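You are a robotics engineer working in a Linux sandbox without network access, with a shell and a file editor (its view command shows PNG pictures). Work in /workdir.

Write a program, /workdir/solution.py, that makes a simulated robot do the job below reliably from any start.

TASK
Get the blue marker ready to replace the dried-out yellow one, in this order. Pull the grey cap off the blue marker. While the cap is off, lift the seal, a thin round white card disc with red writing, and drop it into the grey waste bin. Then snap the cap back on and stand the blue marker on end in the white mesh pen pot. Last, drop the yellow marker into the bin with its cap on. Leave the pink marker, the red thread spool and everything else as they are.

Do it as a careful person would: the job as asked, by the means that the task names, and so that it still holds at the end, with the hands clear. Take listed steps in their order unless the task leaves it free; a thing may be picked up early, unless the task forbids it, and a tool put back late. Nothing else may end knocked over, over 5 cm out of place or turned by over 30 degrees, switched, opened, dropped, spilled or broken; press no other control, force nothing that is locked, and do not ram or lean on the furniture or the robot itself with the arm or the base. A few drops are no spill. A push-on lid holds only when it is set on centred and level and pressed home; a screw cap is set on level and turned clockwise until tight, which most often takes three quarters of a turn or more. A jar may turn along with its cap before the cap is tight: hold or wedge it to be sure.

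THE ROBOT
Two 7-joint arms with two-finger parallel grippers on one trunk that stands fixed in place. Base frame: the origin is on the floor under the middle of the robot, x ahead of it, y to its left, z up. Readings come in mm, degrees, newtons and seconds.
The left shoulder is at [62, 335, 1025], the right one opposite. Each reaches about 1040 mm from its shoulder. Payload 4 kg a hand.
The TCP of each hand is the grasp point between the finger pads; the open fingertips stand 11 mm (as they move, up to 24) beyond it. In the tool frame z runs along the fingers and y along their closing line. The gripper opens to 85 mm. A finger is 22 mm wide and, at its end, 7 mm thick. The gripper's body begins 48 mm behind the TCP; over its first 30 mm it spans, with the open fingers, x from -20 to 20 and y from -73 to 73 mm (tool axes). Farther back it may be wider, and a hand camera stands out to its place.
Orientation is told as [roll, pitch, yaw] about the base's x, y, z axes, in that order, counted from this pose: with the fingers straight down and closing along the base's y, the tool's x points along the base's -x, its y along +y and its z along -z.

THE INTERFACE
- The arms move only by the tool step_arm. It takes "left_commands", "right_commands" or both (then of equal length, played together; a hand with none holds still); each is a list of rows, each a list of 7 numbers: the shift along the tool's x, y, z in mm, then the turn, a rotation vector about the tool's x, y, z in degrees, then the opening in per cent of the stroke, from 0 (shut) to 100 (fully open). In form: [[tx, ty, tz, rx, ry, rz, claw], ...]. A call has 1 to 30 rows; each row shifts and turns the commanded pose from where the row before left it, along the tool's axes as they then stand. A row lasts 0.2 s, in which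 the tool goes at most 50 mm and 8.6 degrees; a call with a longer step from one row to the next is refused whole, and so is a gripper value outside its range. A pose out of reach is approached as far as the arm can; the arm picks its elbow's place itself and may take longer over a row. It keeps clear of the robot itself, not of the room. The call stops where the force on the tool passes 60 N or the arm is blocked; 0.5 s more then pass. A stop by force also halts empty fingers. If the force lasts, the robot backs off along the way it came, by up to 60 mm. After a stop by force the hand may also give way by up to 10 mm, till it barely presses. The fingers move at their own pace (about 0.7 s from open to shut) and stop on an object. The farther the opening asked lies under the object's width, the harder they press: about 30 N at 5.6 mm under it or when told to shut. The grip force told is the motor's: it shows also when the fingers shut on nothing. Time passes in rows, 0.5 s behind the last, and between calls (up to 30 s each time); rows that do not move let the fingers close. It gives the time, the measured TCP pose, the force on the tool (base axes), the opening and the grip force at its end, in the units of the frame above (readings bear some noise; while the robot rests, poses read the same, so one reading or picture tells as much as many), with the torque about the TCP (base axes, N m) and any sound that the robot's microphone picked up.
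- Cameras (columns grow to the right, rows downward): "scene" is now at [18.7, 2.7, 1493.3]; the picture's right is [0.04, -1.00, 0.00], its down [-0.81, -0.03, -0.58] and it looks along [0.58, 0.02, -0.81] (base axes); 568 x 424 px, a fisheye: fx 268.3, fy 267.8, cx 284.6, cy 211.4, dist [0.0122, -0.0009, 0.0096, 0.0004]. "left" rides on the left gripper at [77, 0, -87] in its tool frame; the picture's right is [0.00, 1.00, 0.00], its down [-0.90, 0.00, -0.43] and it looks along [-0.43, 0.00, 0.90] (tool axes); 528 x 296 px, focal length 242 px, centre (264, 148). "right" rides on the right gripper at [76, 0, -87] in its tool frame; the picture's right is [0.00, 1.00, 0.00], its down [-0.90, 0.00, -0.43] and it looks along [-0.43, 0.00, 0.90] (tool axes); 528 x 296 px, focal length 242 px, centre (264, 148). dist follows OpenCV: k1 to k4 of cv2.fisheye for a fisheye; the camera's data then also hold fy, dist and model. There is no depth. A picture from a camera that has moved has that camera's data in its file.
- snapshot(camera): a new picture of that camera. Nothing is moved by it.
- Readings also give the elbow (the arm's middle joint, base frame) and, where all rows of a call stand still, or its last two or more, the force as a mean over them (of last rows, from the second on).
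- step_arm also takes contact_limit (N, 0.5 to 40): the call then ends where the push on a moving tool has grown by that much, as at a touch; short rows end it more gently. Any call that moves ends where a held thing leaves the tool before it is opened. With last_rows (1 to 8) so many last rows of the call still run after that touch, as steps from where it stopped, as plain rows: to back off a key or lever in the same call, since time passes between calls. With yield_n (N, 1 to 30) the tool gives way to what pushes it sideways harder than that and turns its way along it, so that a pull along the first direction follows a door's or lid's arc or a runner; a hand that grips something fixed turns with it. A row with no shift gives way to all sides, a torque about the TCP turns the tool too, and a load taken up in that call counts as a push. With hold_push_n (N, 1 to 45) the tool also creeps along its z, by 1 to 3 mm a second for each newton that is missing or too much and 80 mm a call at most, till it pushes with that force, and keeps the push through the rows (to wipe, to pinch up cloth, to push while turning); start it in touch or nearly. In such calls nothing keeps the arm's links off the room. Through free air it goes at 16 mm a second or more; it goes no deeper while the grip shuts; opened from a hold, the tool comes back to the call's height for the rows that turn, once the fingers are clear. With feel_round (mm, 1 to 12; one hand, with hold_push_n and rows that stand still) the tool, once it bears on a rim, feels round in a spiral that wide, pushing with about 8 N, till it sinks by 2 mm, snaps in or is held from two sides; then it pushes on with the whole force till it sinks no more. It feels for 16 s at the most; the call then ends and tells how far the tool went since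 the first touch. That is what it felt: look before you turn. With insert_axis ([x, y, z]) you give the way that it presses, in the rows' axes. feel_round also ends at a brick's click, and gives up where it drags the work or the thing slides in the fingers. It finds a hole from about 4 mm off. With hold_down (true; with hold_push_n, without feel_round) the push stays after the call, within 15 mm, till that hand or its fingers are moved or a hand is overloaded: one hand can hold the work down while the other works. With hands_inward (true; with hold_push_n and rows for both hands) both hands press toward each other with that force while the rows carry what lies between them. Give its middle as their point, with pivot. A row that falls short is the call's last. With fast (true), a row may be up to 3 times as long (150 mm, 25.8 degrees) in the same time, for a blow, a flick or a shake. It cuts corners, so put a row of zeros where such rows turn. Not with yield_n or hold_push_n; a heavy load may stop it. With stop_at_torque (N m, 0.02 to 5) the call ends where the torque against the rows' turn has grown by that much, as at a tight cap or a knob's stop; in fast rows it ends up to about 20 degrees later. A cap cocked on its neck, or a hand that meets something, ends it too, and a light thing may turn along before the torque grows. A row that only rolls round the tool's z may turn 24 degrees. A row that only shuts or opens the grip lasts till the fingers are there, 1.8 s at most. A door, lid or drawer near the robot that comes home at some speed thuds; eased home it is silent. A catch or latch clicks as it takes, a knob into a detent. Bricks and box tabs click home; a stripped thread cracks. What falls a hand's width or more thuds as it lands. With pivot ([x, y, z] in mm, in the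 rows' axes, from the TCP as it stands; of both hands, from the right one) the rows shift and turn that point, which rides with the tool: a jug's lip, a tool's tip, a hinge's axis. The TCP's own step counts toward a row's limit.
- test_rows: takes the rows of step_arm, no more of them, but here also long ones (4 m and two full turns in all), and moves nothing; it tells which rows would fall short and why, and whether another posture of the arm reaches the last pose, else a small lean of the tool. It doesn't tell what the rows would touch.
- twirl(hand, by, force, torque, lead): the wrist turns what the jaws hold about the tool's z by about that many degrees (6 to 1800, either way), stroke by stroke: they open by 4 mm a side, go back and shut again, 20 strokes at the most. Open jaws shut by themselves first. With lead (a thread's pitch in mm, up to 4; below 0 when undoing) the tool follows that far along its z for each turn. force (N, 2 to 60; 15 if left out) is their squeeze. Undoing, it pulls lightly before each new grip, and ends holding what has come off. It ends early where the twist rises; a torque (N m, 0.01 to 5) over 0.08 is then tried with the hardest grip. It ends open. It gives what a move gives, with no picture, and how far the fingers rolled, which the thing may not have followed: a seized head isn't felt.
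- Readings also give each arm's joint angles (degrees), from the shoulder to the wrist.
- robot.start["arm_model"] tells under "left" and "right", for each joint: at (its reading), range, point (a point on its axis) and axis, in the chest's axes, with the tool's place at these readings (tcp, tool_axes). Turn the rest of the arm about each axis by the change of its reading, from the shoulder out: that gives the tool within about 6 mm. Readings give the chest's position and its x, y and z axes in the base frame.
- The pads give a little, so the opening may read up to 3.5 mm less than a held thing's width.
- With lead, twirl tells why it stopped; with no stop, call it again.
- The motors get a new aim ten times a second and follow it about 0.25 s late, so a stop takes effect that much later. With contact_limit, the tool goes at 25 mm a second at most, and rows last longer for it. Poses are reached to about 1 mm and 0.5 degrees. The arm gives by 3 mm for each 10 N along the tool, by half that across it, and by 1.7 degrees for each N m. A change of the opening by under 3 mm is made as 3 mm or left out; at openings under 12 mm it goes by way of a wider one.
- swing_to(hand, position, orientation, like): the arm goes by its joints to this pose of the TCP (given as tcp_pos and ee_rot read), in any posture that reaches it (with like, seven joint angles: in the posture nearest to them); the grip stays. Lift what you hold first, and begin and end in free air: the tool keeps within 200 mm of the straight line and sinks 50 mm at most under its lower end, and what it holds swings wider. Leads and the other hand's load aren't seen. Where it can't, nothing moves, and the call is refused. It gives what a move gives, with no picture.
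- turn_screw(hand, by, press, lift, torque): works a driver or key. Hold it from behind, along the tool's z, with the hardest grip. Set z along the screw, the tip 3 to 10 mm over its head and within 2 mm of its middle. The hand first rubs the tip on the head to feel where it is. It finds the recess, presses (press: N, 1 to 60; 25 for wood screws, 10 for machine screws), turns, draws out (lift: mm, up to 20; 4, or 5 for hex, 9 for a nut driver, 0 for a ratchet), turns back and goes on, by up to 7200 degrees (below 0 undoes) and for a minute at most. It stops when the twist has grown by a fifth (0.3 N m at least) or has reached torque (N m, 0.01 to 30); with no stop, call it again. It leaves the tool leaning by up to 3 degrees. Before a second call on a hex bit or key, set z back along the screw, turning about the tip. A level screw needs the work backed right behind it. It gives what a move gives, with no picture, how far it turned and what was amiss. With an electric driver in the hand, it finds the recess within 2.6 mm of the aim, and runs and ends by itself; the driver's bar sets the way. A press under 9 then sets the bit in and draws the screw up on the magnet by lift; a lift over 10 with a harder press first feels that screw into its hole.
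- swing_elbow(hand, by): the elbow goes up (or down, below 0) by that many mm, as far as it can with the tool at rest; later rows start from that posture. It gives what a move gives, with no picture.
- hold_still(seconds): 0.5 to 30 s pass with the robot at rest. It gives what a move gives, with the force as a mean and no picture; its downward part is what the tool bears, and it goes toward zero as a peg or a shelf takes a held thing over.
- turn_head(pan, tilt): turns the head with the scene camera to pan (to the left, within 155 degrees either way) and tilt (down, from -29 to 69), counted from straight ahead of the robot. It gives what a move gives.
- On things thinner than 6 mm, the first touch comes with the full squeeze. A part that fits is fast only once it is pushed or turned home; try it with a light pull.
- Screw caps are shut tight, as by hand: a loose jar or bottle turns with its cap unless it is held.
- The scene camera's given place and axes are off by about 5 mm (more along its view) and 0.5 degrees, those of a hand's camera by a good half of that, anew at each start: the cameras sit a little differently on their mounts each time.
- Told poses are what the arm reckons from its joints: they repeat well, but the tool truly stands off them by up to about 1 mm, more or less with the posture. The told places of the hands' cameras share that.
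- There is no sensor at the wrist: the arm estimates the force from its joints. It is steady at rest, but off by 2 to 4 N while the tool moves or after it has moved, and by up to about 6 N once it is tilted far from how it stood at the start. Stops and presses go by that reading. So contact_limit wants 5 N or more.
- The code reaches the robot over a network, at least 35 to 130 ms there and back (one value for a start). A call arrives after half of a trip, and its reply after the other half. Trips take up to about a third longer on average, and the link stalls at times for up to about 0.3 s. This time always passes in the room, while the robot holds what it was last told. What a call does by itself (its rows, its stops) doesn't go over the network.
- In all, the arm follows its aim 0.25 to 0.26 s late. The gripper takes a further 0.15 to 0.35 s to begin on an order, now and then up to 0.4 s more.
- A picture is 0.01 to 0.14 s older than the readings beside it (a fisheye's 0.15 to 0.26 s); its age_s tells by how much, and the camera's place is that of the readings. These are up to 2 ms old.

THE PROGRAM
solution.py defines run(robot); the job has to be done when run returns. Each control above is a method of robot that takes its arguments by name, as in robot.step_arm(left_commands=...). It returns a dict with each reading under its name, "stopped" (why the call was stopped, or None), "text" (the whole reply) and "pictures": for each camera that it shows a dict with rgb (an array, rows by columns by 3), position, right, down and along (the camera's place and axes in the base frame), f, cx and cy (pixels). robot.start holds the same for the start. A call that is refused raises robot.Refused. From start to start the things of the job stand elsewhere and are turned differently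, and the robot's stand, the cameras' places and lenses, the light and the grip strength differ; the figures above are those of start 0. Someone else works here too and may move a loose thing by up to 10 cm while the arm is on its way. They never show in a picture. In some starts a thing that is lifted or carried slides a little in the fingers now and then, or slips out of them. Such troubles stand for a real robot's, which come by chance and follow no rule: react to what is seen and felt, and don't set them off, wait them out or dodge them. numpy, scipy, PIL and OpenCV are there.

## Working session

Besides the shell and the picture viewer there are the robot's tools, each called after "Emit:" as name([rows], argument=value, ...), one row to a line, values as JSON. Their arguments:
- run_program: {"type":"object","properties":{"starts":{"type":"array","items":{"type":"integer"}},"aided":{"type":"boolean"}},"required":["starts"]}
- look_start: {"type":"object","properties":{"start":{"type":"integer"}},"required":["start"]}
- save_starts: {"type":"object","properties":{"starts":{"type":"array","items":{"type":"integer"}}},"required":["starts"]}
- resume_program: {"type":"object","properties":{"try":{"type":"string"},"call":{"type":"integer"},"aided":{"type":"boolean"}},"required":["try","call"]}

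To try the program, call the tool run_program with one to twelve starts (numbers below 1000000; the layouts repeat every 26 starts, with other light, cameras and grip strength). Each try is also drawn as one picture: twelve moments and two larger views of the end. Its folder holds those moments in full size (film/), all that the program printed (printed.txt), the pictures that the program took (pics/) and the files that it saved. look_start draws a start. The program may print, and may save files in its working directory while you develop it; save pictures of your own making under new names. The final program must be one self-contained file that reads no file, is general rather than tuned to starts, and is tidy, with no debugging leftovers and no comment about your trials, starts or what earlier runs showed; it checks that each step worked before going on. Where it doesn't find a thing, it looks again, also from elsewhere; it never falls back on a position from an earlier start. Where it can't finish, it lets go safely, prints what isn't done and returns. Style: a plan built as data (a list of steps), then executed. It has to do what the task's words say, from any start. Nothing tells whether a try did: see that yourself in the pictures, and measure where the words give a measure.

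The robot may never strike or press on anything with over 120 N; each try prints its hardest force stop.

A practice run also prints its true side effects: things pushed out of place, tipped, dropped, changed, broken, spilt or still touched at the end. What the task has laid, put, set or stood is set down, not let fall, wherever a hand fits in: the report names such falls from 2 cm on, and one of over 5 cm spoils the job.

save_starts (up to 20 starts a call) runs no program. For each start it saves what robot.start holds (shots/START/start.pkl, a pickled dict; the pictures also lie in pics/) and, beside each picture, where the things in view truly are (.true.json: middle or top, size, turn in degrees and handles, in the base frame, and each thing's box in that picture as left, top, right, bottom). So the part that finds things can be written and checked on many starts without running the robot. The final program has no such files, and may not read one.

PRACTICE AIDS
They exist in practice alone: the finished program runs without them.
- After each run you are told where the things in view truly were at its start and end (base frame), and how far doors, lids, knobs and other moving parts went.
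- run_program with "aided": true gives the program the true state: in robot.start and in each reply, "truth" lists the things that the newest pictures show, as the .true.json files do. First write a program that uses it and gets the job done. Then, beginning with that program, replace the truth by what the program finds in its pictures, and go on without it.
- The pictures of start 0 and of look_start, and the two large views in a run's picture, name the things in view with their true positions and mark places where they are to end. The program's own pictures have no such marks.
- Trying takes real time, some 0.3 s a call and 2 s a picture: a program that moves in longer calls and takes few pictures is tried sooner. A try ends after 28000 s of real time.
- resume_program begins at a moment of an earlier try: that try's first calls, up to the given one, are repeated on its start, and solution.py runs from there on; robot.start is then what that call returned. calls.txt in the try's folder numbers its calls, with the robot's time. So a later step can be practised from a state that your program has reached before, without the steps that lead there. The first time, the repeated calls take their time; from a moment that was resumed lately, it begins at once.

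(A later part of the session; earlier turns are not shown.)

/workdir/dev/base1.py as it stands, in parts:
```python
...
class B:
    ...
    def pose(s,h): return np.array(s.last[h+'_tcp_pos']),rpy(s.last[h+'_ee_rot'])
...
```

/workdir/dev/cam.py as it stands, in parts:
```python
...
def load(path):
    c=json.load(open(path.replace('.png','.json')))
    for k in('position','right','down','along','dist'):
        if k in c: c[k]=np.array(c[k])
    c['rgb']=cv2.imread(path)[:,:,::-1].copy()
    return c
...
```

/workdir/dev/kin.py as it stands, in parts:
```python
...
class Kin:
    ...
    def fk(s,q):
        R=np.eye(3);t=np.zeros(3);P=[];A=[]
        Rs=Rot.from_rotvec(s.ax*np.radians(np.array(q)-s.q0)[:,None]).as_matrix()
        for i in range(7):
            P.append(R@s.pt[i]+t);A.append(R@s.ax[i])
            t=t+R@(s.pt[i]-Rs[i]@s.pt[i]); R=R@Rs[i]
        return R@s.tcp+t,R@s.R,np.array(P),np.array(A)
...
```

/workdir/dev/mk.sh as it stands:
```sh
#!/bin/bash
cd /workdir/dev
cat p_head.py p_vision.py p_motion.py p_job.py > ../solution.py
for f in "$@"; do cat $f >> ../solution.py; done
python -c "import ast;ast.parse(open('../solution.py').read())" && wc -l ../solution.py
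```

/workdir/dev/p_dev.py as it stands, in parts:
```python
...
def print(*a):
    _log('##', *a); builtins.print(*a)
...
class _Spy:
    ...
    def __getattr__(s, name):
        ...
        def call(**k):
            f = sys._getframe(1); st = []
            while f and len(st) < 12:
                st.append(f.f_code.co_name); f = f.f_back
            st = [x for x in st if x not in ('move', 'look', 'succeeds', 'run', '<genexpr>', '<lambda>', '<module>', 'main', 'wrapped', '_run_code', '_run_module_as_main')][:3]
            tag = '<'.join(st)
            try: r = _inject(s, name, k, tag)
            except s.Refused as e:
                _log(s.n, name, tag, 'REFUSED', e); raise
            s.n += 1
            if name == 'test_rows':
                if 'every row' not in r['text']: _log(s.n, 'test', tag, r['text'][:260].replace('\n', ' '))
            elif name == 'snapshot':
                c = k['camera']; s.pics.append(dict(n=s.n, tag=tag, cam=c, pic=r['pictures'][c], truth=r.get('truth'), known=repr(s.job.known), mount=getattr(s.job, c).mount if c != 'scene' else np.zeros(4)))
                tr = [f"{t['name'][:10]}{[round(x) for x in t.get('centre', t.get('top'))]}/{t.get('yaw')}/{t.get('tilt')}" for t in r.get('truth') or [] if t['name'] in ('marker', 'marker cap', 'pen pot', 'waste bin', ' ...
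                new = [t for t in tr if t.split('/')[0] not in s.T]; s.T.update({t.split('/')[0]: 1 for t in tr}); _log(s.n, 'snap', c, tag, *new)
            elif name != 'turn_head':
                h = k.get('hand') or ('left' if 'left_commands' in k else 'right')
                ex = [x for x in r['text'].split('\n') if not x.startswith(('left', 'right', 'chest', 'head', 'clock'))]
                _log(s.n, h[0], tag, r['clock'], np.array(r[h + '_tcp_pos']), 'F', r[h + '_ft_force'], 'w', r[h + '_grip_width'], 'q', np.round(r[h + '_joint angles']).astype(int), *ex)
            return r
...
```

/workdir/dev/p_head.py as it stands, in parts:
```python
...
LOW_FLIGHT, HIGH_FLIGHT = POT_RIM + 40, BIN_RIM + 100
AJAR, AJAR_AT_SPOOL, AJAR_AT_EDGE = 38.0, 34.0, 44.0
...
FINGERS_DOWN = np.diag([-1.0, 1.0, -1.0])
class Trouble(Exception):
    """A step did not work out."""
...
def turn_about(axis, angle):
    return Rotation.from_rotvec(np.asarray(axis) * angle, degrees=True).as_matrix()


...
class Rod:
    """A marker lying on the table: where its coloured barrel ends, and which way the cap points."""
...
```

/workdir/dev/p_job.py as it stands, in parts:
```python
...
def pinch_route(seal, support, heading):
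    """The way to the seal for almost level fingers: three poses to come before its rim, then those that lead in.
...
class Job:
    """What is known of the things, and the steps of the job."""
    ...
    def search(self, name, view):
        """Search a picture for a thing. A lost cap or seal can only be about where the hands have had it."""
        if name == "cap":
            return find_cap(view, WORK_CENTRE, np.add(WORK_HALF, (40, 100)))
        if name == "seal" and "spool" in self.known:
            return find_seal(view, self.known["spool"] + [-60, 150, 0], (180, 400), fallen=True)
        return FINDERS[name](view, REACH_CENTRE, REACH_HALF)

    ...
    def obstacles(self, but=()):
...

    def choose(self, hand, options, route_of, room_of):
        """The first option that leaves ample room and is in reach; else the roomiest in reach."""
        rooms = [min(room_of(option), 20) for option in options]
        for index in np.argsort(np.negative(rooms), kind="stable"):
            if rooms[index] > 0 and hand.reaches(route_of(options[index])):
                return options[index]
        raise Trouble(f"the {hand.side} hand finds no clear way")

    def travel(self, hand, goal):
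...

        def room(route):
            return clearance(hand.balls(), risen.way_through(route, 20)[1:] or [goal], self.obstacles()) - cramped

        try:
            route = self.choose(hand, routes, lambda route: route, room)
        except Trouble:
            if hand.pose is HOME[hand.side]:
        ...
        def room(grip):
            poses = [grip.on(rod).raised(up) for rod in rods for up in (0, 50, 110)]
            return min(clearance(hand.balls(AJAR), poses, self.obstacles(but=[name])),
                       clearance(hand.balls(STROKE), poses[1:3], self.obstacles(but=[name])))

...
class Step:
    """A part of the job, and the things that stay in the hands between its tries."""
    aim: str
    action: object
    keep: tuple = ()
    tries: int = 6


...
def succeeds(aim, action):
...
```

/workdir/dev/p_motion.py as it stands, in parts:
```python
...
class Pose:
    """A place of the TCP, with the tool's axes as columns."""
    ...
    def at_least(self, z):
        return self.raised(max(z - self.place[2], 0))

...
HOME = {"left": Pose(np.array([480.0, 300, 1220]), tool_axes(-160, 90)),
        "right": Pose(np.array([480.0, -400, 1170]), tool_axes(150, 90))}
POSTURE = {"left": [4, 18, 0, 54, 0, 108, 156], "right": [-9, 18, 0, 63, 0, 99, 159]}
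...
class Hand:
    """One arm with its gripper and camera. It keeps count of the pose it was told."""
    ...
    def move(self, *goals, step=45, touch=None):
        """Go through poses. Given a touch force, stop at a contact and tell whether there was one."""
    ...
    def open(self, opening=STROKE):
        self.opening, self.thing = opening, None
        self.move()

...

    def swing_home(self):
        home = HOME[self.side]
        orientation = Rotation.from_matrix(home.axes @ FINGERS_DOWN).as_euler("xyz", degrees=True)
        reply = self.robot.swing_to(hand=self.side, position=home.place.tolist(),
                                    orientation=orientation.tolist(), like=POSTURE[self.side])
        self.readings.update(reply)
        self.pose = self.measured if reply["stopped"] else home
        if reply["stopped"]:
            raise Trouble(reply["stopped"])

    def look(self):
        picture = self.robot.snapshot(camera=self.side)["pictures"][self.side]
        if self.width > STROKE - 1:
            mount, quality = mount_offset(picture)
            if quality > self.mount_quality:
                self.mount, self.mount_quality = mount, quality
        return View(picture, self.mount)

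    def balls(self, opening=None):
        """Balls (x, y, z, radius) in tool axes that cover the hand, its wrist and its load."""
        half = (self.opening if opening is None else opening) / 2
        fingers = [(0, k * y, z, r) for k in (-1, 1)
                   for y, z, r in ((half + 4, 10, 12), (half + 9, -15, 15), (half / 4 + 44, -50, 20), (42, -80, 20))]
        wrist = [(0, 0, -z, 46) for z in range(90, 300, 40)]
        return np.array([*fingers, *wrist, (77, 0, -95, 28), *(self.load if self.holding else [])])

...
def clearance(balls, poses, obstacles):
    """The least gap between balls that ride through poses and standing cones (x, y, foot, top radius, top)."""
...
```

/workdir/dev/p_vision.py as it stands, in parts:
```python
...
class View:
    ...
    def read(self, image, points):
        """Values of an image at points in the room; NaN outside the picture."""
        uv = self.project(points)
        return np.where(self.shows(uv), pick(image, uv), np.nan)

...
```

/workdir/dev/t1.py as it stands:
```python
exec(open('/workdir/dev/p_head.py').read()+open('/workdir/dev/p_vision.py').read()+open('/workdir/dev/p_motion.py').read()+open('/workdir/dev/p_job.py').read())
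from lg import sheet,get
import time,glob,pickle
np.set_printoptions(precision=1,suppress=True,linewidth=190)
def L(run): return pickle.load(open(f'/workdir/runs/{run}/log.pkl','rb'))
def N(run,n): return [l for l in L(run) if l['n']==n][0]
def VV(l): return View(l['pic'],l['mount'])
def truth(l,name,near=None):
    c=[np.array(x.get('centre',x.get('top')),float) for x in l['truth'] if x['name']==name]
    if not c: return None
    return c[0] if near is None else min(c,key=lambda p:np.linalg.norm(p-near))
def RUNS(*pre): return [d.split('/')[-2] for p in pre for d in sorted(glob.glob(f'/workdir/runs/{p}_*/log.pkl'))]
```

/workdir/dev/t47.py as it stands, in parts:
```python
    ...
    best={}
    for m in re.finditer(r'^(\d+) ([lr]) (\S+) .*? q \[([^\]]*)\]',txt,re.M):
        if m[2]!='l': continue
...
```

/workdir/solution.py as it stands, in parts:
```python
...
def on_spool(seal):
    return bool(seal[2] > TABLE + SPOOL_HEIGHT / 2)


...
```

```bash
cd /workdir/dev && python - <<'E'
s=open('p_motion.py').read()
old=s[s.index('    def swing_home(self):'):s.index('    def look(self):')]
new='''    def pose_at(self, joints):
        """Where the tool would be at these joint angles."""
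        model, chest = self.readings["arm_model"][self.side], np.transpose(self.readings["chest axes"])
        place, axes = np.array(model["tcp"]), np.transpose(model["tool_axes"])
        for point, axis, angle in list(zip(model["point"], model["axis"], joints - model["at"]))[::-1]:
            turn = turn_about(axis, angle)
            place, axes = point + turn @ (place - point), turn @ axes
        return Pose(self.readings["chest position"] + chest @ place, chest @ axes)

    def swing(self, pose, joints):
        orientation = Rotation.from_matrix(pose.axes @ FINGERS_DOWN).as_euler("xyz", degrees=True)
        reply = self.robot.swing_to(hand=self.side, position=pose.place.tolist(),
                                    orientation=orientation.tolist(), like=[*map(float, joints)])
        self.readings.update(reply)
        self.pose = self.measured if reply["stopped"] else pose
        if reply["stopped"]:
            raise Trouble(reply["stopped"])

    def swing_home(self):
        """Go home by the joints. A wrist that is bent the wrong way gets there only in stages, high up."""
        home, posture = HOME[self.side], POSTURE[self.side]
        try:
            self.swing(home, posture)
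        except self.robot.Refused:
            for joints in np.linspace(self.readings[self.side + "_joint angles"], posture, 6)[1:-1]:
                self.swing(self.pose_at(joints).at_least(HIGH_FLIGHT), joints)
            self.swing(home, posture)

'''
s=s.replace(old,new); open('p_motion.py','w').write(s)
s=open('p_job.py').read(); s=s.replace("    tries: int = 6","    tries: int = 8"); open('p_job.py','w').write(s)
E
cat > t52.py <<'E'
from kin import Kin
exec(open('t1.py').read())
st=pickle.load(open(sorted(glob.glob('/workdir/shots/*/start.pkl'))[0],'rb'))
h=Hand(None,'left',dict(st)); K=Kin(st,'left')
print(np.array(st['arm_model']['left']['range']).T, np.linalg.norm(st['arm_model']['left']['axis'],axis=1))
for q0 in ([-15,21,-60,82,-112,-92,175],[6,16,-27,95,-120,-74,169],[4,18,0,54,170,-108,-20],[4,18,0,54,-170,-108,-30],[138,9,138,117,27,24,48]):
    for q in np.linspace(q0,POSTURE['left'],6):
        p=h.pose_at(q); a,R,P,_=K.fk(q); print(q.astype(int),p.place,p.axes[:,2],'err %.2f %.3f'%(np.linalg.norm(a-p.place),np.abs(R-p.axes).max()),'wrist',P[5])
    print()
E
python t52.py; grep -h "^[0-9]* l shut<pinch_seal<bin_seal" ../runs/035_*/log.txt | sed 's/.*bin_seal//; s/F \[[^]]*\]//'
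```

```text
[[-175. -126. -175.    2. -175. -117. -175.]
 [ 175.  126.  175.  145.  175.  117.  175.]] [1. 1. 1. 1. 1. 1. 1.]
[ -15   21  -60   82 -112  -92  175] [ 570.2  336.8 1208.4] [ 0.5  0.6 -0.6] err 0.05 0.000 wrist [ 419.8  152.9 1406.8]
[-11  20 -48  76 -89 -52 171] [ 743.3  263.5 1358.1] [ 0.9  0.3 -0.2] err 0.03 0.000 wrist [ 452.1  179.5 1420.7]
[ -7  19 -36  70 -67 -12 167] [ 774.   132.  1467.4] [ 1.  -0.3  0.1] err 0.02 0.000 wrist [ 475.6  209.5 1439.3]
[ -3  19 -24  65 -44  28 163] [ 721.4   42.8 1409.1] [ 0.7 -0.6 -0.2] err 0.02 0.000 wrist [ 489.6  240.8 1462.9]
[  0  18 -12  59 -22  68 159] [ 634.5  115.  1263.8] [ 0.5 -0.5 -0.7] err 0.01 0.000 wrist [ 493.7  271.3 1490.8]
[  4  18   0  54   0 108 156] [ 488.1  298.7 1212.7] [ 0. -0. -1.] err 0.00 0.000 wrist [ 488.   299.  1522.2]

[   6   16  -27   95 -120  -74  169] [ 565.7  332.4 1128.4] [ 0.5  0.6 -0.6] err 0.05 0.000 wrist [ 414.5  150.3 1327.8]
[  5  16 -21  86 -96 -37 166] [ 737.1  232.  1274.7] [ 0.9  0.2 -0.3] err 0.04 0.000 wrist [ 446.2  176.  1364.4]
[  5  16 -16  78 -72  -1 163] [ 760.1  100.5 1378.8] [ 0.9 -0.3 -0.1] err 0.02 0.000 wrist [ 470.1  205.9 1402.8]
[  4  17 -10  70 -48  35 161] [ 698.3   36.8 1342.7] [ 0.7 -0.6 -0.3] err 0.01 0.000 wrist [ 485.1  237.8 1442.4]
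[  4  17  -5  62 -24  71 158] [ 612.1  120.8 1239.5] [ 0.4 -0.5 -0.8] err 0.01 0.000 wrist [ 491.1  269.6 1482.4]
[  4  18   0  54   0 108 156] [ 488.1  298.7 1212.7] [ 0. -0. -1.] err 0.00 0.000 wrist [ 488.   299.  1522.2]

[   4   18    0   54  170 -108  -20] [ 483.1  248.6 1216.8] [-0.  -0.2 -1. ] err 0.05 0.000 wrist [ 488.1  299.2 1522.1]
[  4  18   0  54 136 -64  15] [ 661.7   92.2 1371. ] [ 0.6 -0.7 -0.5] err 0.04 0.000 wrist [ 488.1  299.1 1522.1]
[  4  18   0  54 102 -21  50] [ 760.7  168.3 1588.2] [ 0.9 -0.4  0.2] err 0.03 0.000 wrist [ 488.1  299.1 1522.1]
[ 4 18  0 54 68 21 85] [ 781.7  384.2 1570.2] [0.9 0.3 0.2] err 0.02 0.000 wrist [ 488.1  299.  1522.1]
[  4  18   0  54  34  64 120] [ 695.6  441.2 1342. ] [ 0.7  0.5 -0.6] err 0.01 0.000 wrist [ 488.   299.  1522.2]
[  4  18   0  54   0 108 156] [ 488.1  298.7 1212.7] [ 0. -0. -1.] err 0.00 0.000 wrist [ 488.   299.  1522.2]

[   4   18    0   54 -170 -108  -30] [ 490.2  350.6 1216.9] [ 0.   0.2 -1. ] err 0.05 0.000 wrist [ 488.1  299.2 1522.2]
[   4   18    0   54 -136  -64    7] [ 688.7  480.4 1371.5] [ 0.6  0.6 -0.5] err 0.04 0.000 wrist [ 488.   299.2 1522.2]
[   4   18    0   54 -102  -21   44] [ 776.   390.7 1589. ] [0.9 0.3 0.2] err 0.03 0.000 wrist [ 488.   299.2 1522.3]
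[  4  18   0  54 -68  21  81] [ 766.7  173.5 1570.9] [ 0.9 -0.4  0.2] err 0.02 0.000 wrist [ 488.   299.1 1522.3]
[  4  18   0  54 -34  64 118] [ 673.6  128.8 1342.3] [ 0.6 -0.5 -0.6] err 0.01 0.000 wrist [ 488.   299.  1522.3]
[  4  18   0  54   0 108 156] [ 488.1  298.7 1212.7] [ 0. -0. -1.] err 0.00 0.000 wrist [ 488.   299.  1522.2]

[138   9 138 117  27  24  48] [ 539.7  356.9 1134.4] [ 0.7  0.3 -0.6] err 0.01 0.000 wrist [ 313.9  277.7 1330.7]
[111  10 110 104  21  40  69] [ 548.2  358.7 1167.6] [ 0.6  0.4 -0.7] err 0.01 0.000 wrist [ 351.5  247.3 1379. ]
[84 12 82 91 16 57 91] [ 548.7  344.1 1176. ] [ 0.5  0.4 -0.8] err 0.01 0.000 wrist [ 394.2  221.6 1414.5]
[ 57  14  55  79  10  74 112] [ 540.9  322.5 1171.5] [ 0.3  0.3 -0.9] err 0.01 0.000 wrist [ 438.8  214.7 1443.1]
[ 30  16  27  66   5  91 134] [ 521.8  303.4 1176.8] [ 0.2  0.2 -1. ] err 0.00 0.000 wrist [ 475.3  238.5 1475.9]
[  4  18   0  54   0 108 156] [ 488.1  298.7 1212.7] [ 0. -0. -1.] err 0.00 0.000 wrist [ 488.   299.  1522.2]

 47.0 [644.5 -90.9 816.6]  w 0.5 q [ 86  87  64  68  12  38 -14]
 47.8 [646.1 -89.7 815.5]  w 0.5 q [ 86  88  65  68  11  39 -13]
 43.3 [645.2   8.  816. ]  w 0.3 q [89 90 71 89  2 19 -8]
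 98.2 [575.9 -80.5 815.9]  w 0.4 q [ 46  62  -9 114 148  73 -81]
 52.6 [594.6 -93.  816.4]  w 0.3 q [ 92  87  65  74  10  38 -14]
 90.3 [543.4 -41.8 815.9]  w 0.5 q [ 91  73  42  90  53  42 -50]
 46.9 [594.9   8.1 815.4]  w 0.4 q [ 94  85  64  95  22  21 -27]
 43.9 [595.3 -41.6 815.7]  w 0.3 q [ 94  86  65  86  13  29 -18]
 44.3 [595.8 -40.7 816.3]  w 0.4 q [ 94  86  64  86  16  29 -20]
 46.1 [595.2 -90.8 816.1]  w 0.4 q [ 93  87  66  75   9  38 -14]
 49.1 [594.8 -90.  815.9]  w 0.4 q [ 93  87  65  75  10  38 -15]
 51.8 [644.5 -93.  815.4]  w 0.3 q [ 86  88  65  67  11  39 -13]
```

```bash
cd /workdir/dev && sed -i "s/if x not in ('move', 'look',/if x not in ('move', 'swing', 'look',/" p_dev.py && ./mk.sh p_dev.py
```

```text
1458 ../solution.py
```

Emit:
run_program(starts=[413,179], aided=true)

```text
start 413: the program ran to its end; ended at 157 s after 176 calls; force stops 0; side effects: none; picture: runs/039_start413/film.png
truly, at the start (base frame, mm): marker middle [600.0, -152.0, 768.0], turned -90.0 degrees; round greeting topper middle [600.0, -10.0, 803.0], turned -90.0 degrees; pen pot top [621.0, -393.0, 764.0], turned -179.0 degrees; marker middle [580.0, 88.0, 768.0], turned -90.0 degrees; waste bin middle [567.0, 333.0, 895.0], turned 92.0 degrees
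truly, at the end (base frame, mm): marker middle [542.0, -130.0, 768.0], turned -90.0 degrees; round greeting topper middle [602.0, -9.0, 803.0], turned -91.0 degrees; marker middle [580.0, 88.0, 768.0], turned -90.0 degrees; waste bin middle [567.0, 333.0, 895.0], turned 92.0 degrees; pen pot middle [621.0, -393.0, 809.0], turned -179.0 degrees; marker cap middle [543.0, -238.0, 768.0], turned -89.0 degrees
truly, parts that move: gift box lip turns from 0 (shut) to 36 (open) degrees: -0 at the start, -0 to -0 on the way, -0 at the end; tapered flap turns from 90 (shut) to -2 (open) degrees: -2 at the start, -2 to -2 on the way, -2 at the end; square flap turns from 90 (shut) to 6 (open) degrees: 6 at the start, 6 to 6 on the way, 6 at the end; gift box side turns from 0 (shut) to 10 (open) degrees: 0 at the start, 0 to 0 on the way, 0 at the end; rhinestone pack end turns from -30 (shut) to 30 (open) degrees: 16.5 at the start, 16.5 to 16.5 on the way, 16.5 at the end; gift box lip turns from 0 (shut) to 36 (open) degrees: -0 at the start, -0 to -0 on the way, -0 at the end
Could not drop the seal into the bin: it found no way there; nothing moved.
Could not drop the seal into the bin: it found no way there; nothing moved.
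Could not drop the seal into the bin: it found no way there; nothing moved.
Could not drop the seal into the bin: it found no way there; nothing moved.
Could not drop the seal into the bin: it found no way there; nothing moved.
Could not drop the seal into the bin: it found no way there; nothing moved.
Could not drop the seal into the bin: it found no way there; nothing moved.
Could not drop the seal into the bin: it found no way there; nothing moved.
Could not drop the seal into the bin: it found no way there; nothing moved.
Could not drop the seal into the bin: it found no way there; nothing moved.
Not done: drop the seal into the bin; snap the cap back on; stand the blue marker in the pen pot; drop the yellow marker into the bin.

start 179: the program ran to its end; ended at 201 s after 172 calls; force stops 0; side effects: none; picture: runs/039_start179/film.png
truly, at the start (base frame, mm): marker middle [600.0, -152.0, 768.0], turned -90.0 degrees; round greeting topper middle [600.0, -10.0, 803.0], turned -90.0 degrees; pen pot top [621.0, -393.0, 764.0], turned -179.0 degrees; marker middle [580.0, 88.0, 768.0], turned -90.0 degrees
truly, at the end (base frame, mm): marker middle [622.0, -397.0, 829.0], turned 104.0 degrees; round greeting topper middle [570.0, 357.0, 764.0], turned -72.0 degrees; bin top [567.0, 333.0, 764.0], turned 92.0 degrees; pen pot top [621.0, -393.0, 764.0], turned -179.0 degrees; marker middle [540.0, 332.0, 772.0], turned 1.0 degrees; marker cap middle [622.0, -397.0, 886.0], turned 104.0 degrees; waste bin middle [567.0, 333.0, 895.0], turned 92.0 degrees; pen pot middle [621.0, -393.0, 809.0], turned -179.0 degrees
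truly, parts that move: gift box lip turns from 0 (shut) to 36 (open) degrees: -0 at the start, -0 to -0 on the way, -0 at the end; tapered flap turns from 90 (shut) to -2 (open) degrees: -2 at the start, -2 to -2 on the way, -2 at the end; square flap turns from 90 (shut) to 6 (open) degrees: 6 at the start, 6 to 6 on the way, 6 at the end; gift box side turns from 0 (shut) to 10 (open) degrees: 0 at the start, 0 to 0 on the way, 0 at the end; rhinestone pack end turns from -30 (shut) to 30 (open) degrees: 16.5 at the start, 16.5 to 16.5 on the way, 16.5 at the end; gift box lip turns from 0 (shut) to 36 (open) degrees: -0 at the start, -0 to -0 on the way, -0 at the end; gift box lip turns from 0 (shut) to 36 (open) degrees: -0 at the start, -0 to -0 on the way, -0 at the end
Could not drop the seal into the bin: it found no way there; nothing moved.
Could not drop the seal into the bin: it found no way there; nothing moved.
The job is done.
```

```bash
cd /workdir/dev && cp bak6/solution.py ../solution.py; for r in 413 179; do echo == $r; awk '$1>=58 && $1<=104' ../runs/039_start$r/log.txt | grep -v " test \|snap" | sed 's/F \[[^]]*\]//' | cut -c1-170 | head -22; done
```

```text
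== 413
58 l travel<sight<look_at_seal 84.3 [591.3 -12.  890.9]  w 85.2 q [68 48 42 81 -6 43 32]
61 l pinch_seal<bin_seal 87.7 [540.9  11.6 815.9]  w 34.4 q [ 90  86  60 133 -10 -61  18]
63 l pinch_seal<bin_seal 91.1 [576.8 -30.5 815.9]  w 34.4 q [ 90  85  62 123  -9 -51  19]
64 l shut<pinch_seal<bin_seal 92.5 [576.6 -30.5 816.2]  w 0.4 q [ 90  85  62 123  -9 -51  19]
65 l pinch_seal<bin_seal 98.4 [515.9 -55.3 921.2]  w 0.4 q [  44   48  -34   88 -101  -78  141]
70 l travel<carry_seal<bin_seal 103.6 [ 567.7  333.9 1131.1]  w 0.4 q [   6   16  -26   95 -120  -74  169]
77 l unwind<travel<sight 106.0 [ 568.   333.4 1210.6]  w 0.4 q [ -15   20  -60   82 -113  -92  175]
77 swing_to swing_home<unwind<travel REFUSED it found no way there; nothing moved
78 l swing_home<unwind<travel 110.2 [ 739.9  259.3 1361.4]  w 0.4 q [-11  20 -47  77 -90 -51 171]
78 swing_to swing_home<unwind<travel REFUSED it found no way there; nothing moved
85 l unwind<travel<sight 112.0 [ 740.   259.2 1361.3]  w 0.4 q [-11  20 -47  77 -90 -51 171]
85 swing_to swing_home<unwind<travel REFUSED it found no way there; nothing moved
85 swing_to swing_home<unwind<travel REFUSED it found no way there; nothing moved
92 l unwind<travel<sight 113.8 [ 740.   259.2 1361.3]  w 0.4 q [-11  20 -47  77 -90 -51 171]
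92 swing_to swing_home<unwind<travel REFUSED it found no way there; nothing moved
92 swing_to swing_home<unwind<travel REFUSED it found no way there; nothing moved
99 l unwind<travel<sight 115.7 [ 740.   259.2 1361.3]  w 0.4 q [-11  20 -47  77 -90 -51 171]
99 swing_to swing_home<unwind<travel REFUSED it found no way there; nothing moved
99 swing_to swing_home<unwind<travel REFUSED it found no way there; nothing moved
== 179
58 l travel<sight<look_at_seal 80.2 [589.6 -13.4 890.7]  w 85.3 q [69 49 43 81 -6 44 33]
61 l pinch_seal<bin_seal 83.3 [541.9  13.1 815.6]  w 33.9 q [ 90  87  60 133 -11 -61  18]
63 l pinch_seal<bin_seal 86.5 [577.7 -29.9 815.8]  w 33.9 q [ 89  85  61 123  -9 -51  20]
64 l shut<pinch_seal<bin_seal 87.9 [576.9 -29.6 815.8]  w 0.3 q [ 89  84  61 123  -9 -51  20]
65 l pinch_seal<bin_seal 93.8 [515.6 -54.8 920.7]  w 0.3 q [  44   48  -34   88 -101  -78  141]
70 l travel<carry_seal<bin_seal 98.6 [ 568.3  332.7 1130.1]  w 0.3 q [   6   16  -27   95 -120  -74  169]
77 l unwind<travel<sight 101.1 [ 568.4  333.6 1210.4]  w 0.3 q [ -15   20  -60   82 -112  -91  176]
77 swing_to swing_home<unwind<travel REFUSED it found no way there; nothing moved
78 l swing_home<unwind<travel 104.6 [ 740.7  259.8 1360.2]  w 0.3 q [-10  20 -46  77 -91 -51 172]
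78 swing_to swing_home<unwind<travel REFUSED it found no way there; nothing moved
85 l unwind<travel<sight 105.8 [ 740.4  259.7 1360.5]  w 0.3 q [-10  20 -46  77 -91 -51 172]
85 swing_to swing_home<unwind<travel REFUSED it found no way there; nothing moved
86 l swing_home<unwind<travel 109.5 [ 772.9  156.6 1459.8]  w 0.3 q [ -6  19 -35  72 -73 -18 168]
86 swing_to swing_home<unwind<travel REFUSED it found no way there; nothing moved
88 l travel<sight<hover_over_bin 116.7 [ 567.5  333.8 1129.4]  w 0.3 q [ 21  20  34  70 -13  83 101]
90 l drop_into_bin<bin_seal 118.0 [ 569.3  330.8 1049.5]  w 0.3 q [ 22  22  34  82 -15  69 103]
91 l open<drop_into_bin<bin_seal 119.9 [ 569.1  330.6 1050. ]  w 85.3 q [ 22  22  34  82 -15  70 103] heard: thud
92 l drop_into_bin<bin_seal 120.9 [ 569.1  331.  1129.3]  w 85.3 q [ 21  21  33  69 -13  83 100]
94 l travel<sight<hover_over_bin 121.7 [ 568.7  331.4 1130.1]  w 85.3 q [ 21  21  34  69 -13  83 101]
97 l travel<go_home<recap 124.4 [ 480.   299.4 1219.2]  w 85.3 q [ 17  17  21  54  -7 109 161]
98 l swing_home<go_home<recap 126.2 [ 480.   299.7 1219.3]  w 85.3 q [  4  17   1  54   0 109 156]
102 l travel<take<recap 130.6 [540.5 -72.6 896.9]  w 85.3 q [ 22  42  -4  85 -42  45  92]
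```

```bash
cd /workdir/dev && sed -n '74,80p' ../runs/039_start413/calls.txt; cat > f_swing.py <<'E'


def run(robot):
    import pickle, glob
    np.set_printoptions(precision=0, suppress=True, linewidth=200)
    st = pickle.load(open(sorted(glob.glob('/workdir/shots/*/start.pkl'))[0], 'rb'))
    rd = dict(robot.start); print('has model', 'arm_model' in rd); rd.setdefault('arm_model', st['arm_model'])
    h = Hand(robot, 'left', rd); h.opening = 0
    q = lambda: np.array(h.readings['left_joint angles'])
    def sw(j, pose=None):
        j = np.array(j, float)
        try: h.swing(pose or h.pose_at(j), j); print('  ok ', j, '->', q(), h.readings['clock']); return True
        except robot.Refused as e: print('  REF', j, e); return False
    P = np.array(POSTURE['left'], float)
    def staged(bends):
        q0 = q(); print('from', q0, bends)
        for b in bends:
            sw(q0 + (P - q0) * (b - q0[5]) / (P[5] - q0[5]))
        return sw(P, HOME['left'])
    staged((-45, 45))
    for goal in ([4, 18, 0, 54, 165, -108, -20], [4, 18, 0, 54, -165, -108, -30], [10, 18, -20, 70, -100, -70, -160], [40, 20, 40, 90, 100, -60, 160]):
        goal = np.array(goal, float); q0 = q(); print('set up', goal)
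        for b in (45, -45): sw(q0 + (goal - q0) * (b - q0[5]) / (goal[5] - q0[5]))
        sw(goal)
        if not sw(P, HOME['left']): staged((-45, 45))
E
./mk.sh f_swing.py
```

```text
74 104.1 s test_rows
75 104.3 s test_rows
76 104.4 s test_rows
77 106.0 s step_arm
78 110.2 s swing_to
79 110.4 s test_rows
80 110.5 s test_rows
1407 ../solution.py
```

Emit:
resume_program(try="039_start413", call=77, aided=true)

```text
start 413: the program ran to its end; ended at 110 s after 31 calls; force stops 0; side effects: topper is still touched; blue marker/cap is still touched; picture: runs/040_start413/film.png
truly, at the start (base frame, mm): marker middle [600.0, -152.0, 768.0], turned -90.0 degrees; round greeting topper middle [600.0, -10.0, 803.0], turned -90.0 degrees; pen pot top [621.0, -393.0, 764.0], turned -179.0 degrees; marker middle [580.0, 88.0, 768.0], turned -90.0 degrees; waste bin middle [567.0, 333.0, 895.0], turned 92.0 degrees
truly, at the end (base frame, mm): marker middle [542.0, -130.0, 768.0], turned -90.0 degrees; round greeting topper middle [556.0, 363.0, 1198.0], turned -23.0 degrees; pen pot top [621.0, -393.0, 764.0], turned -179.0 degrees; marker middle [580.0, 88.0, 768.0], turned -90.0 degrees; marker cap middle [543.0, -238.0, 768.0], turned -162.0 degrees; pen pot middle [621.0, -393.0, 809.0], turned -179.0 degrees; thread spool middle [600.0, -10.0, 781.0], turned -90.0 degrees; bone folder middle [815.0, -267.0, 763.0], turned -139.0 degrees; marker cap middle [580.0, 31.0, 768.0], turned -90.0 degrees; rhinestone pack end middle [773.0, -410.0, 766.0], turned to 16.5 degrees (shut -30.0, open 30.0); gift box lip middle [795.0, -94.0, 783.0], turned to -0.0 degrees (shut 0.0, open 36.0); unfinished gift box middle [808.0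, -117.0, 780.0], turned 44.0 degrees; spool of white ribbon middle [824.0, -379.0, 765.0], turned -125.0 degrees; pack of red rhinestones middle [825.0, -384.0, 771.0], turned -64.0 degrees; tapered flap middle [852.0, -152.0, 815.0], turned to -2.0 degrees (shut 90.0, open -2.0); gift box lip middle [821.0, -69.0, 783.0], turned to -0.0 degrees (shut 0.0, open 36.0)
truly, parts that move: gift box lip turns from 0 (shut) to 36 (open) degrees: -0 at the start, -0 to -0 on the way, -0 at the end; tapered flap turns from 90 (shut) to -2 (open) degrees: -2 at the start, -2 to -2 on the way, -2 at the end; gift box side turns from 0 (shut) to 10 (open) degrees: 0 at the start, 0 to 0 on the way, 0 at the end; rhinestone pack end turns from -30 (shut) to 30 (open) degrees: 16.5 at the start, 16.5 to 16.5 on the way, 16.5 at the end; gift box lip turns from 0 (shut) to 36 (open) degrees: -0 at the start, -0 to -0 on the way, -0 at the end
found no way there; nothing moved
  REF [  4.  18.   0.  54.   0. 108. 156.] it found no way there; nothing moved
from [ -15.   20.  -60.   82. -113.  -92.  175.] (-45, 45)
  REF [-11.  20. -46.  76. -86. -45. 171.] it found no way there; nothing moved
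  REF [ -2.  19. -19.  63. -36.  45. 162.] it found no way there; nothing moved
  REF [  4.  18.   0.  54.   0. 108. 156.] it found no way there; nothing moved
set up [   4.   18.    0.   54. -165. -108.  -30.]
  REF [-173.   40. -561.  316.  324.   45. 1886.] 1886.2317073170727 is not a number from -1000 to 1000
  REF [ -69.   27. -231.  162.   36.  -45.  759.] it found no way there; nothing moved
  REF [   4.   18.    0.   54. -165. -108.  -30.] it found no way there; nothing moved
  REF [  4.  18.   0.  54.   0. 108. 156.] it found no way there; nothing moved
from [ -15.   20.  -60.   82. -113.  -92.  175.] (-45, 45)
  REF [-11.  20. -46.  76. -86. -45. 171.] it found no way there; nothing moved
  REF [ -2.  19. -19.  63. -36.  45. 162.] it found no way there; nothing moved
  REF [  4.  18.   0.  54.   0. 108. 156.] it found no way there; nothing moved
set up [  10.   18.  -20.   70. -100.  -70. -160.]
  REF [  143.     5.   193.     6.   -33.    45. -1946.] -1945.6944444444443 is not a number from -1000 to 1000
  REF [  39.   15.   26.   56.  -85.  -45. -548.] it found no way there; nothing moved
  REF [  10.   18.  -20.   70. -100.  -70. -160.] it found no way there; nothing moved
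  REF [  4.  18.   0.  54.   0. 108. 156.] it found no way there; nothing moved
from [ -15.   20.  -60.   82. -113.  -92.  175.] (-45, 45)
  REF [-11.  20. -46.  76. -86. -45. 171.] it found no way there; nothing moved
  REF [ -2.  19. -19.  63. -36.  45. 162.] it found no way there; nothing moved
  REF [  4.  18.   0.  54.   0. 108. 156.] it found no way there; nothing moved
set up [ 40.  20.  40.  90. 100. -60. 160.]
  REF [223.  19. 373. 116. 806.  45. 109.] it found no way there; nothing moved
  REF [ 66.  20.  88.  94. 201. -45. 153.] it found no way there; nothing moved
  REF [ 40.  20.  40.  90. 100. -60. 160.] it found no way there; nothing moved
  REF [  4.  18.   0.  54.   0. 108. 156.] it found no way there; nothing moved
from [ -15.   20.  -60.   82. -113.  -92.  175.] (-45, 45)
  REF [-11.  20. -46.  76. -86. -45. 171.] it found no way there; nothing moved
  REF [ -2.  19. -19.  63. -36.  45. 162.] it found no way there; nothing moved
  REF [  4.  18.   0.  54.   0. 108. 156.] it found no way there; nothing moved
```

```bash
cd /workdir/dev && python - <<'E'
s=open('p_motion.py').read()
old=s[s.index('    def swing(self, pose, joints):'):s.index('    def look(self):')]
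new='''    def bend_toward(self, posture):
        """Lead the tool, high up, a stretch of the way that it takes when the joints turn to a posture."""
        joints = np.array(self.readings[self.side + "_joint angles"])
        turn = posture - joints
        stretch = np.linspace(joints, joints + turn * min(50 / np.abs(turn).max(), 1), 8)[1:]
        self.move(*(self.pose_at(angles).at_least(HIGH_FLIGHT) for angles in stretch))

    def swing_home(self):
        """Go home by the joints. A wrist that is bent the wrong way has to be led through straight first."""
        home, posture = HOME[self.side], POSTURE[self.side]
        orientation = Rotation.from_matrix(home.axes @ FINGERS_DOWN).as_euler("xyz", degrees=True)
        for _ in range(6):
            try:
                reply = self.robot.swing_to(hand=self.side, position=home.place.tolist(),
                                            orientation=orientation.tolist(), like=posture)
            except self.robot.Refused:
                self.bend_toward(posture)
                continue
            self.readings.update(reply)
            self.pose = self.measured if reply["stopped"] else home
            if reply["stopped"]:
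                raise Trouble(reply["stopped"])
            return
        raise Trouble(f"the {self.side} arm finds no way home")

'''
s=s.replace(old,new); open('p_motion.py','w').write(s)
E
cat > f_swing.py <<'E'


def run(robot):
    import pickle, glob
    np.set_printoptions(precision=0, suppress=True, linewidth=200)
    st = pickle.load(open(sorted(glob.glob('/workdir/shots/*/start.pkl'))[0], 'rb'))
    rd = dict(robot.start); rd.setdefault('arm_model', st['arm_model'])
    h = Hand(robot, 'left', rd); h.opening = 0
    q = lambda: np.array(h.readings['left_joint angles']).astype(int)
    bend = h.bend_toward
    def loud(p): bend(p); print(' b', q())
    def home():
        h.bend_toward = loud
        print('from', q())
        succeeds('home', h.swing_home); print(' =', q(), h.readings['clock'])
    home()
    for goal in ([4, 18, 0, 54, 160, -100, -20], [4, 18, 0, 54, -160, -100, -30], [10, 18, -20, 70, -100, -70, -160], [40, 20, 40, 90, 100, -60, 160]):
        for _ in range(7):
            try: bend(np.array(goal, float))
            except Trouble as e: print('setup', str(e)[:60]); break
        home()
E
./mk.sh f_swing.py; cat > t53.py <<'E'
exec(open('t1.py').read())
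st=pickle.load(open(sorted(glob.glob('/workdir/shots/*/start.pkl'))[0],'rb'))
class R: start=st
j=Job(R)
for S,sh in (((600,-10),(540,-169)),((600,-60),(525,-217)),((550,-10),(510,-202)),((600,-10),(600,-191)),((600,-10),(555,-169)),((600,-10),(510,-169)),((600,40),(540,-120))):
    seal=np.array([*S,803.]); j.known={'seal':seal,'spool':seal,'blue':Rod(np.array([*sh,768.]),-90.),'yellow':Rod(seal+[-20,59,-35],-90.)}
    print(S,sh,[(h,round(clearance(j.left.balls(AJAR_AT_SPOOL),pinch_route(seal,14,h)[1:],j.obstacles(but=['seal','spool'])))) for h in (40,30,20,10,0,-10,-20,-40)])
E
python t53.py
```

```text
1409 ../solution.py
(600, -10) (540, -169) [(40, -6), (30, -10), (20, -10), (10, 0), (0, 13), (-10, 27), (-20, 22), (-40, 13)]
(600, -60) (525, -217) [(40, -10), (30, -5), (20, -9), (10, -4), (0, 7), (-10, 21), (-20, 22), (-40, 13)]
(550, -10) (510, -202) [(40, -1), (30, 10), (20, 23), (10, 37), (0, 33), (-10, 28), (-20, 22), (-40, 13)]
(600, -10) (600, -191) [(40, 17), (30, 28), (20, 34), (10, 39), (0, 33), (-10, 28), (-20, 22), (-40, 13)]
(600, -10) (555, -169) [(40, -10), (30, -10), (20, -3), (10, 9), (0, 20), (-10, 25), (-20, 22), (-40, 13)]
(600, -10) (510, -169) [(40, -10), (30, -10), (20, -6), (10, 3), (0, 11), (-10, 23), (-20, 22), (-40, 13)]
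(600, 40) (540, -120) [(40, -6), (30, -10), (20, -10), (10, 1), (0, 14), (-10, 28), (-20, 22), (-40, 13)]
```

Emit:
resume_program(try="039_start413", call=77, aided=true)

```text
start 413: the program ran to its end; ended at 258 s after 63 calls; force stops 0; side effects: topper is still touched; blue marker/cap is still touched; picture: runs/041_start413/film.png
truly, at the start (base frame, mm): marker middle [600.0, -152.0, 768.0], turned -90.0 degrees; round greeting topper middle [600.0, -10.0, 803.0], turned -90.0 degrees; pen pot top [621.0, -393.0, 764.0], turned -179.0 degrees; marker middle [580.0, 88.0, 768.0], turned -90.0 degrees; waste bin middle [567.0, 333.0, 895.0], turned 92.0 degrees
truly, at the end (base frame, mm): marker middle [542.0, -130.0, 768.0], turned -90.0 degrees; round greeting topper middle [507.0, 310.0, 1201.0], turned -159.0 degrees; bin top [567.0, 333.0, 764.0], turned 92.0 degrees; marker middle [580.0, 88.0, 768.0], turned -90.0 degrees; marker cap middle [543.0, -238.0, 768.0], turned -167.0 degrees; pen pot middle [621.0, -393.0, 809.0], turned -179.0 degrees; thread spool middle [600.0, -10.0, 781.0], turned -90.0 degrees; bone folder middle [815.0, -267.0, 763.0], turned -139.0 degrees; marker cap middle [580.0, 31.0, 768.0], turned -90.0 degrees; rhinestone pack end middle [773.0, -410.0, 766.0], turned to 16.5 degrees (shut -30.0, open 30.0); gift box lip middle [795.0, -94.0, 783.0], turned to -0.0 degrees (shut 0.0, open 36.0); unfinished gift box middle [808.0, -117.0, 780.0], turned 44.0 degrees; pack of red rhinestones middle [825.0, -384.0, 771.0], turned -64.0 degrees; tapered flap middle [852.0, -152.0, 815.0], turned to -2.0 degrees (shut 90.0, open -2.0); gift box lip middle [821.0, -69.0, 783.0], turned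 to -0.0 degrees (shut 0.0, open 36.0); waste bin middle [567.0, 333.0, 895.0], turned 92.0 degrees
truly, parts that move: rhinestone pack end turns from -30 (shut) to 30 (open) degrees: 16.5 at the start, 16.5 to 16.5 on the way, 16.5 at the end; gift box lip turns from 0 (shut) to 36 (open) degrees: -0 at the start, -0 to -0 on the way, -0 at the end; tapered flap turns from 90 (shut) to -2 (open) degrees: -2 at the start, -2 to -2 on the way, -2 at the end
from [ -15   20  -60   82 -112  -91  175]
 b [-17  23 -59  74 -78 -47 172]
 b [ -9  21 -37  68 -59   3 171]
 = [  1  17  -4  53   1 109 155] 119.3
from [  13   17   15   54  154 -101  -16]
 b [  5  18   2  54 122 -49  23]
 b [ 0 18 -7 54 95  3 57]
 b [ -4  18 -14  54  55  55 102]
 = [  2  17  -1  53   0 109 155] 151.2
from [  -5   18  -16   53 -153 -101  -34]
 b [  -5   19  -17   53 -114  -53   10]
 b [ -2  18 -11  53 -77  -3  54]
 b [ -4  18 -14  53 -37  45  97]
 = [  2  17  -2  53   1 109 155] 188.0
from [  18   17   -7   69 -104  -67 -158]
 b [  15   17   -8   66  -87  -39 -108]
 b [ 14  17  -5  64 -70 -11 -59]
 b [  6  18 -12  61 -44  14 -16]
 b [  0  19 -19  58 -24  40  29]
 b [ -5  19 -23  56  -8  66  75]
 = [  1  17  -3  53   1 109 155] 233.0
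from [ 21  17  13  89 108 -51 157]
 b [ 21  18  17  78  75  -3 152]
 b [  9  18   2  67  45  47 152]
 = [  2  17  -2  53   1 109 155] 258.4
```

```bash
cd /workdir/dev && sed -i 's/        for _ in range(6):\n            try:/XX/' p_motion.py && python - <<'E'
s=open('p_motion.py').read()
s=s.replace("        for _ in range(6):\n            try:","        for _ in range(8):\n            try:"); open('p_motion.py','w').write(s)
import re,glob,numpy as np
rows=[]
for f in sorted(glob.glob('/workdir/runs/0[1-3]*/log.txt')):
    L=open(f).read().split('\n')
    for i,l in enumerate(L):
        if re.match(r'\d+ l (shut<pinch_seal|shut<_shut2|_shut2<pinch)',l):
            q=np.array(re.search(r' q \[([^\]]*)\]',l)[1].split(),int); p=re.search(r'\[([^\]]*)\]',l)[1]
            nxt=[x[:110] for x in L[i:i+14] if x.startswith('## Could')]
            rows.append((abs(q[5]),f.split('/')[-2],p,q,nxt[:1]))
print(len(rows), sum(r[3][5]<0 for r in rows))
for r in sorted(rows,key=lambda r:r[0])[:10]: print(r[1:])
print()
for r in [r for r in rows if r[3][5]<-15][:8]: print(r[1:])
E
./mk.sh p_dev.py
```

```text
158 31
('013_start108', '612.7 -61.  817.8', array([ 97,  93,  74, 101,   3,  -4,  -8]), [])
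('012_start17', '613.9 -61.7 818. ', array([ 97,  94,  74, 101,   4,  -5, -10]), [])
('013_start110', '613.  -59.2 817.9', array([ 98,  94,  74, 101,   3,  -5,  -9]), [])
('013_start111', '615.  -60.6 817.9', array([ 97,  94,  74, 101,   4,  -5, -10]), [])
('017_start121', '612.9 -60.2 818.6', array([ 98,  93,  74, 101,   4,  -5, -10]), ['## Could not drop the seal into the bin: INJECTED: the held thing left the tool.'])
('022_start136', '613.6 -61.1 818.9', array([ 97,  94,  74, 101,   4,  -5, -10]), ['## Could not drop the seal into the bin: INJECTED: the held thing left the tool.'])
('011_start0', '613.9  -9.8 818.2', array([ 96,  94,  73, 109,  -4, -14,  -1]), [])
('011_start25', '613.4 -10.9 818.3', array([ 96,  93,  72, 109,  -6, -14,   1]), [])
('012_start21', '613.9 -11.6 818.1', array([ 96,  94,  73, 109,  -4, -14,  -2]), [])
('013_start100', '613.6 -11.7 817.8', array([ 96,  94,  72, 109,  -5, -14,  -1]), [])

('010_start8', '611.7  38.5 818.3', array([ 93,  92,  70, 117,  -9, -25,   5]), [])
('022_start138', '613.8  40.  818.6', array([ 93,  92,  69, 116, -11, -25,   7]), ['## Could not drop the seal into the bin: INJECTED: the held thing left the tool.'])
('034_start311', '625.  -31.2 817.4', array([ 81,  80,  58, 116,  -9, -51,  29]), [])
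('038_start413', '576.7 -30.2 815.8', array([ 89,  84,  61, 123,  -9, -51,  20]), ['## Could not drop the seal into the bin: it found no way there; nothing moved.'])
('039_start179', '576.9 -29.6 815.8', array([ 89,  84,  61, 123,  -9, -51,  20]), [])
('039_start413', '576.6 -30.5 816.2', array([ 90,  85,  62, 123,  -9, -51,  19]), [])
1464 ../solution.py
```

Emit:
run_program(starts=[413,179], aided=true)

```text
start 413: the program ran to its end; ended at 212 s after 164 calls; force stops 0; side effects: none; picture: runs/042_start413/film.png
truly, at the start (base frame, mm): marker middle [600.0, -152.0, 768.0], turned -90.0 degrees; round greeting topper middle [600.0, -10.0, 803.0], turned -90.0 degrees; pen pot top [621.0, -393.0, 764.0], turned -179.0 degrees; marker middle [580.0, 88.0, 768.0], turned -90.0 degrees; waste bin middle [567.0, 333.0, 895.0], turned 92.0 degrees
truly, at the end (base frame, mm): marker middle [619.0, -388.0, 829.0], turned 104.0 degrees; round greeting topper middle [528.0, 345.0, 764.0], turned -115.0 degrees; bin top [567.0, 333.0, 764.0], turned 92.0 degrees; marker middle [574.0, 330.0, 772.0], turned -87.0 degrees; marker cap middle [619.0, -388.0, 886.0], turned 104.0 degrees; waste bin middle [567.0, 333.0, 895.0], turned 92.0 degrees; pen pot middle [621.0, -393.0, 809.0], turned -179.0 degrees
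truly, parts that move: gift box lip turns from 0 (shut) to 36 (open) degrees: -0 at the start, -0 to -0 on the way, -0 at the end; tapered flap turns from 90 (shut) to -2 (open) degrees: -2 at the start, -2 to -2 on the way, -2 at the end; square flap turns from 90 (shut) to 6 (open) degrees: 6 at the start, 6 to 6 on the way, 6 at the end; gift box side turns from 0 (shut) to 10 (open) degrees: 0 at the start, 0 to 0 on the way, 0 at the end; gift box lip turns from 0 (shut) to 36 (open) degrees: -0 at the start, -0 to -0 on the way, -0 at the end; rhinestone pack end turns from -30 (shut) to 30 (open) degrees: 16.5 at the start, 16.5 to 16.5 on the way, 16.5 at the end; gift box lip turns from 0 (shut) to 36 (open) degrees: -0 at the start, -0 to -0 on the way, -0 at the end
The job is done.

start 179: the program ran to its end; ended at 204 s after 167 calls; force stops 0; side effects: none; picture: runs/042_start179/film.png
truly, at the start (base frame, mm): marker middle [600.0, -152.0, 768.0], turned -90.0 degrees; round greeting topper middle [600.0, -10.0, 803.0], turned -90.0 degrees; pen pot top [621.0, -393.0, 764.0], turned -179.0 degrees; marker middle [580.0, 88.0, 768.0], turned -90.0 degrees
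truly, at the end (base frame, mm): marker middle [621.0, -397.0, 829.0], turned 104.0 degrees; round greeting topper middle [530.0, 354.0, 764.0], turned -68.0 degrees; bin top [567.0, 333.0, 764.0], turned 92.0 degrees; marker middle [571.0, 333.0, 772.0], turned -90.0 degrees; marker cap middle [621.0, -397.0, 886.0], turned 104.0 degrees; waste bin middle [567.0, 333.0, 895.0], turned 92.0 degrees; pen pot middle [621.0, -393.0, 809.0], turned -179.0 degrees
truly, parts that move: gift box lip turns from 0 (shut) to 36 (open) degrees: -0 at the start, -0 to -0 on the way, -0 at the end; tapered flap turns from 90 (shut) to -2 (open) degrees: -2 at the start, -2 to -2 on the way, -2 at the end; square flap turns from 90 (shut) to 6 (open) degrees: 6 at the start, 6 to 6 on the way, 6 at the end; gift box side turns from 0 (shut) to 10 (open) degrees: 0 at the start, 0 to 0 on the way, 0 at the end; rhinestone pack end turns from -30 (shut) to 30 (open) degrees: 16.5 at the start, 16.5 to 16.5 on the way, 16.5 at the end; gift box lip turns from 0 (shut) to 36 (open) degrees: -0 at the start, -0 to -0 on the way, -0 at the end; gift box lip turns from 0 (shut) to 36 (open) degrees: -0 at the start, -0 to -0 on the way, -0 at the end
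The job is done.
```

```bash
cd /workdir/dev && python - <<'E'
s=open('p_job.py').read()
old='''        def room(route):
            return clearance(left.balls(opening), route[1:], self.obstacles(but=["seal", "spool"] * on_spool(seal)))

        routes = [pinch_route(seal, support, heading) for heading in (20, 0, -20, 40, -40)]
        route = self.choose(left, routes, lambda route: route, room)
'''
new='''        def room(route):
            return clearance(left.balls(opening), route[1:], self.obstacles(but=["seal", "spool"] * on_spool(seal)))

        routes = [pinch_route(seal, support, heading) for heading in (20, 0, -20, 40, -40)]
        route = self.choose(left, routes, lambda route: route, room, ample=10)
'''
assert old in s; s=s.replace(old,new)
old='''    def choose(self, hand, options, route_of, room_of):
        """The first option that leaves ample room and is in reach; else the roomiest in reach."""
        rooms = [min(room_of(option), 20) for option in options]
'''
new='''    def choose(self, hand, options, route_of, room_of, ample=20):
        """The first option that leaves ample room and is in reach; else the roomiest in reach."""
        rooms = [min(room_of(option), ample) for option in options]
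'''
assert old in s; s=s.replace(old,new); open('p_job.py','w').write(s)
E
./mk.sh && awk 'length>120{print FILENAME": "FNR}' ../solution.py; mkdir -p bak7; cp p_*.py ../solution.py bak7/; md5sum ../solution.py
```

```text
1388 ../solution.py
4255fdf9e702948177e10bd4c751d6ac  ../solution.py
```

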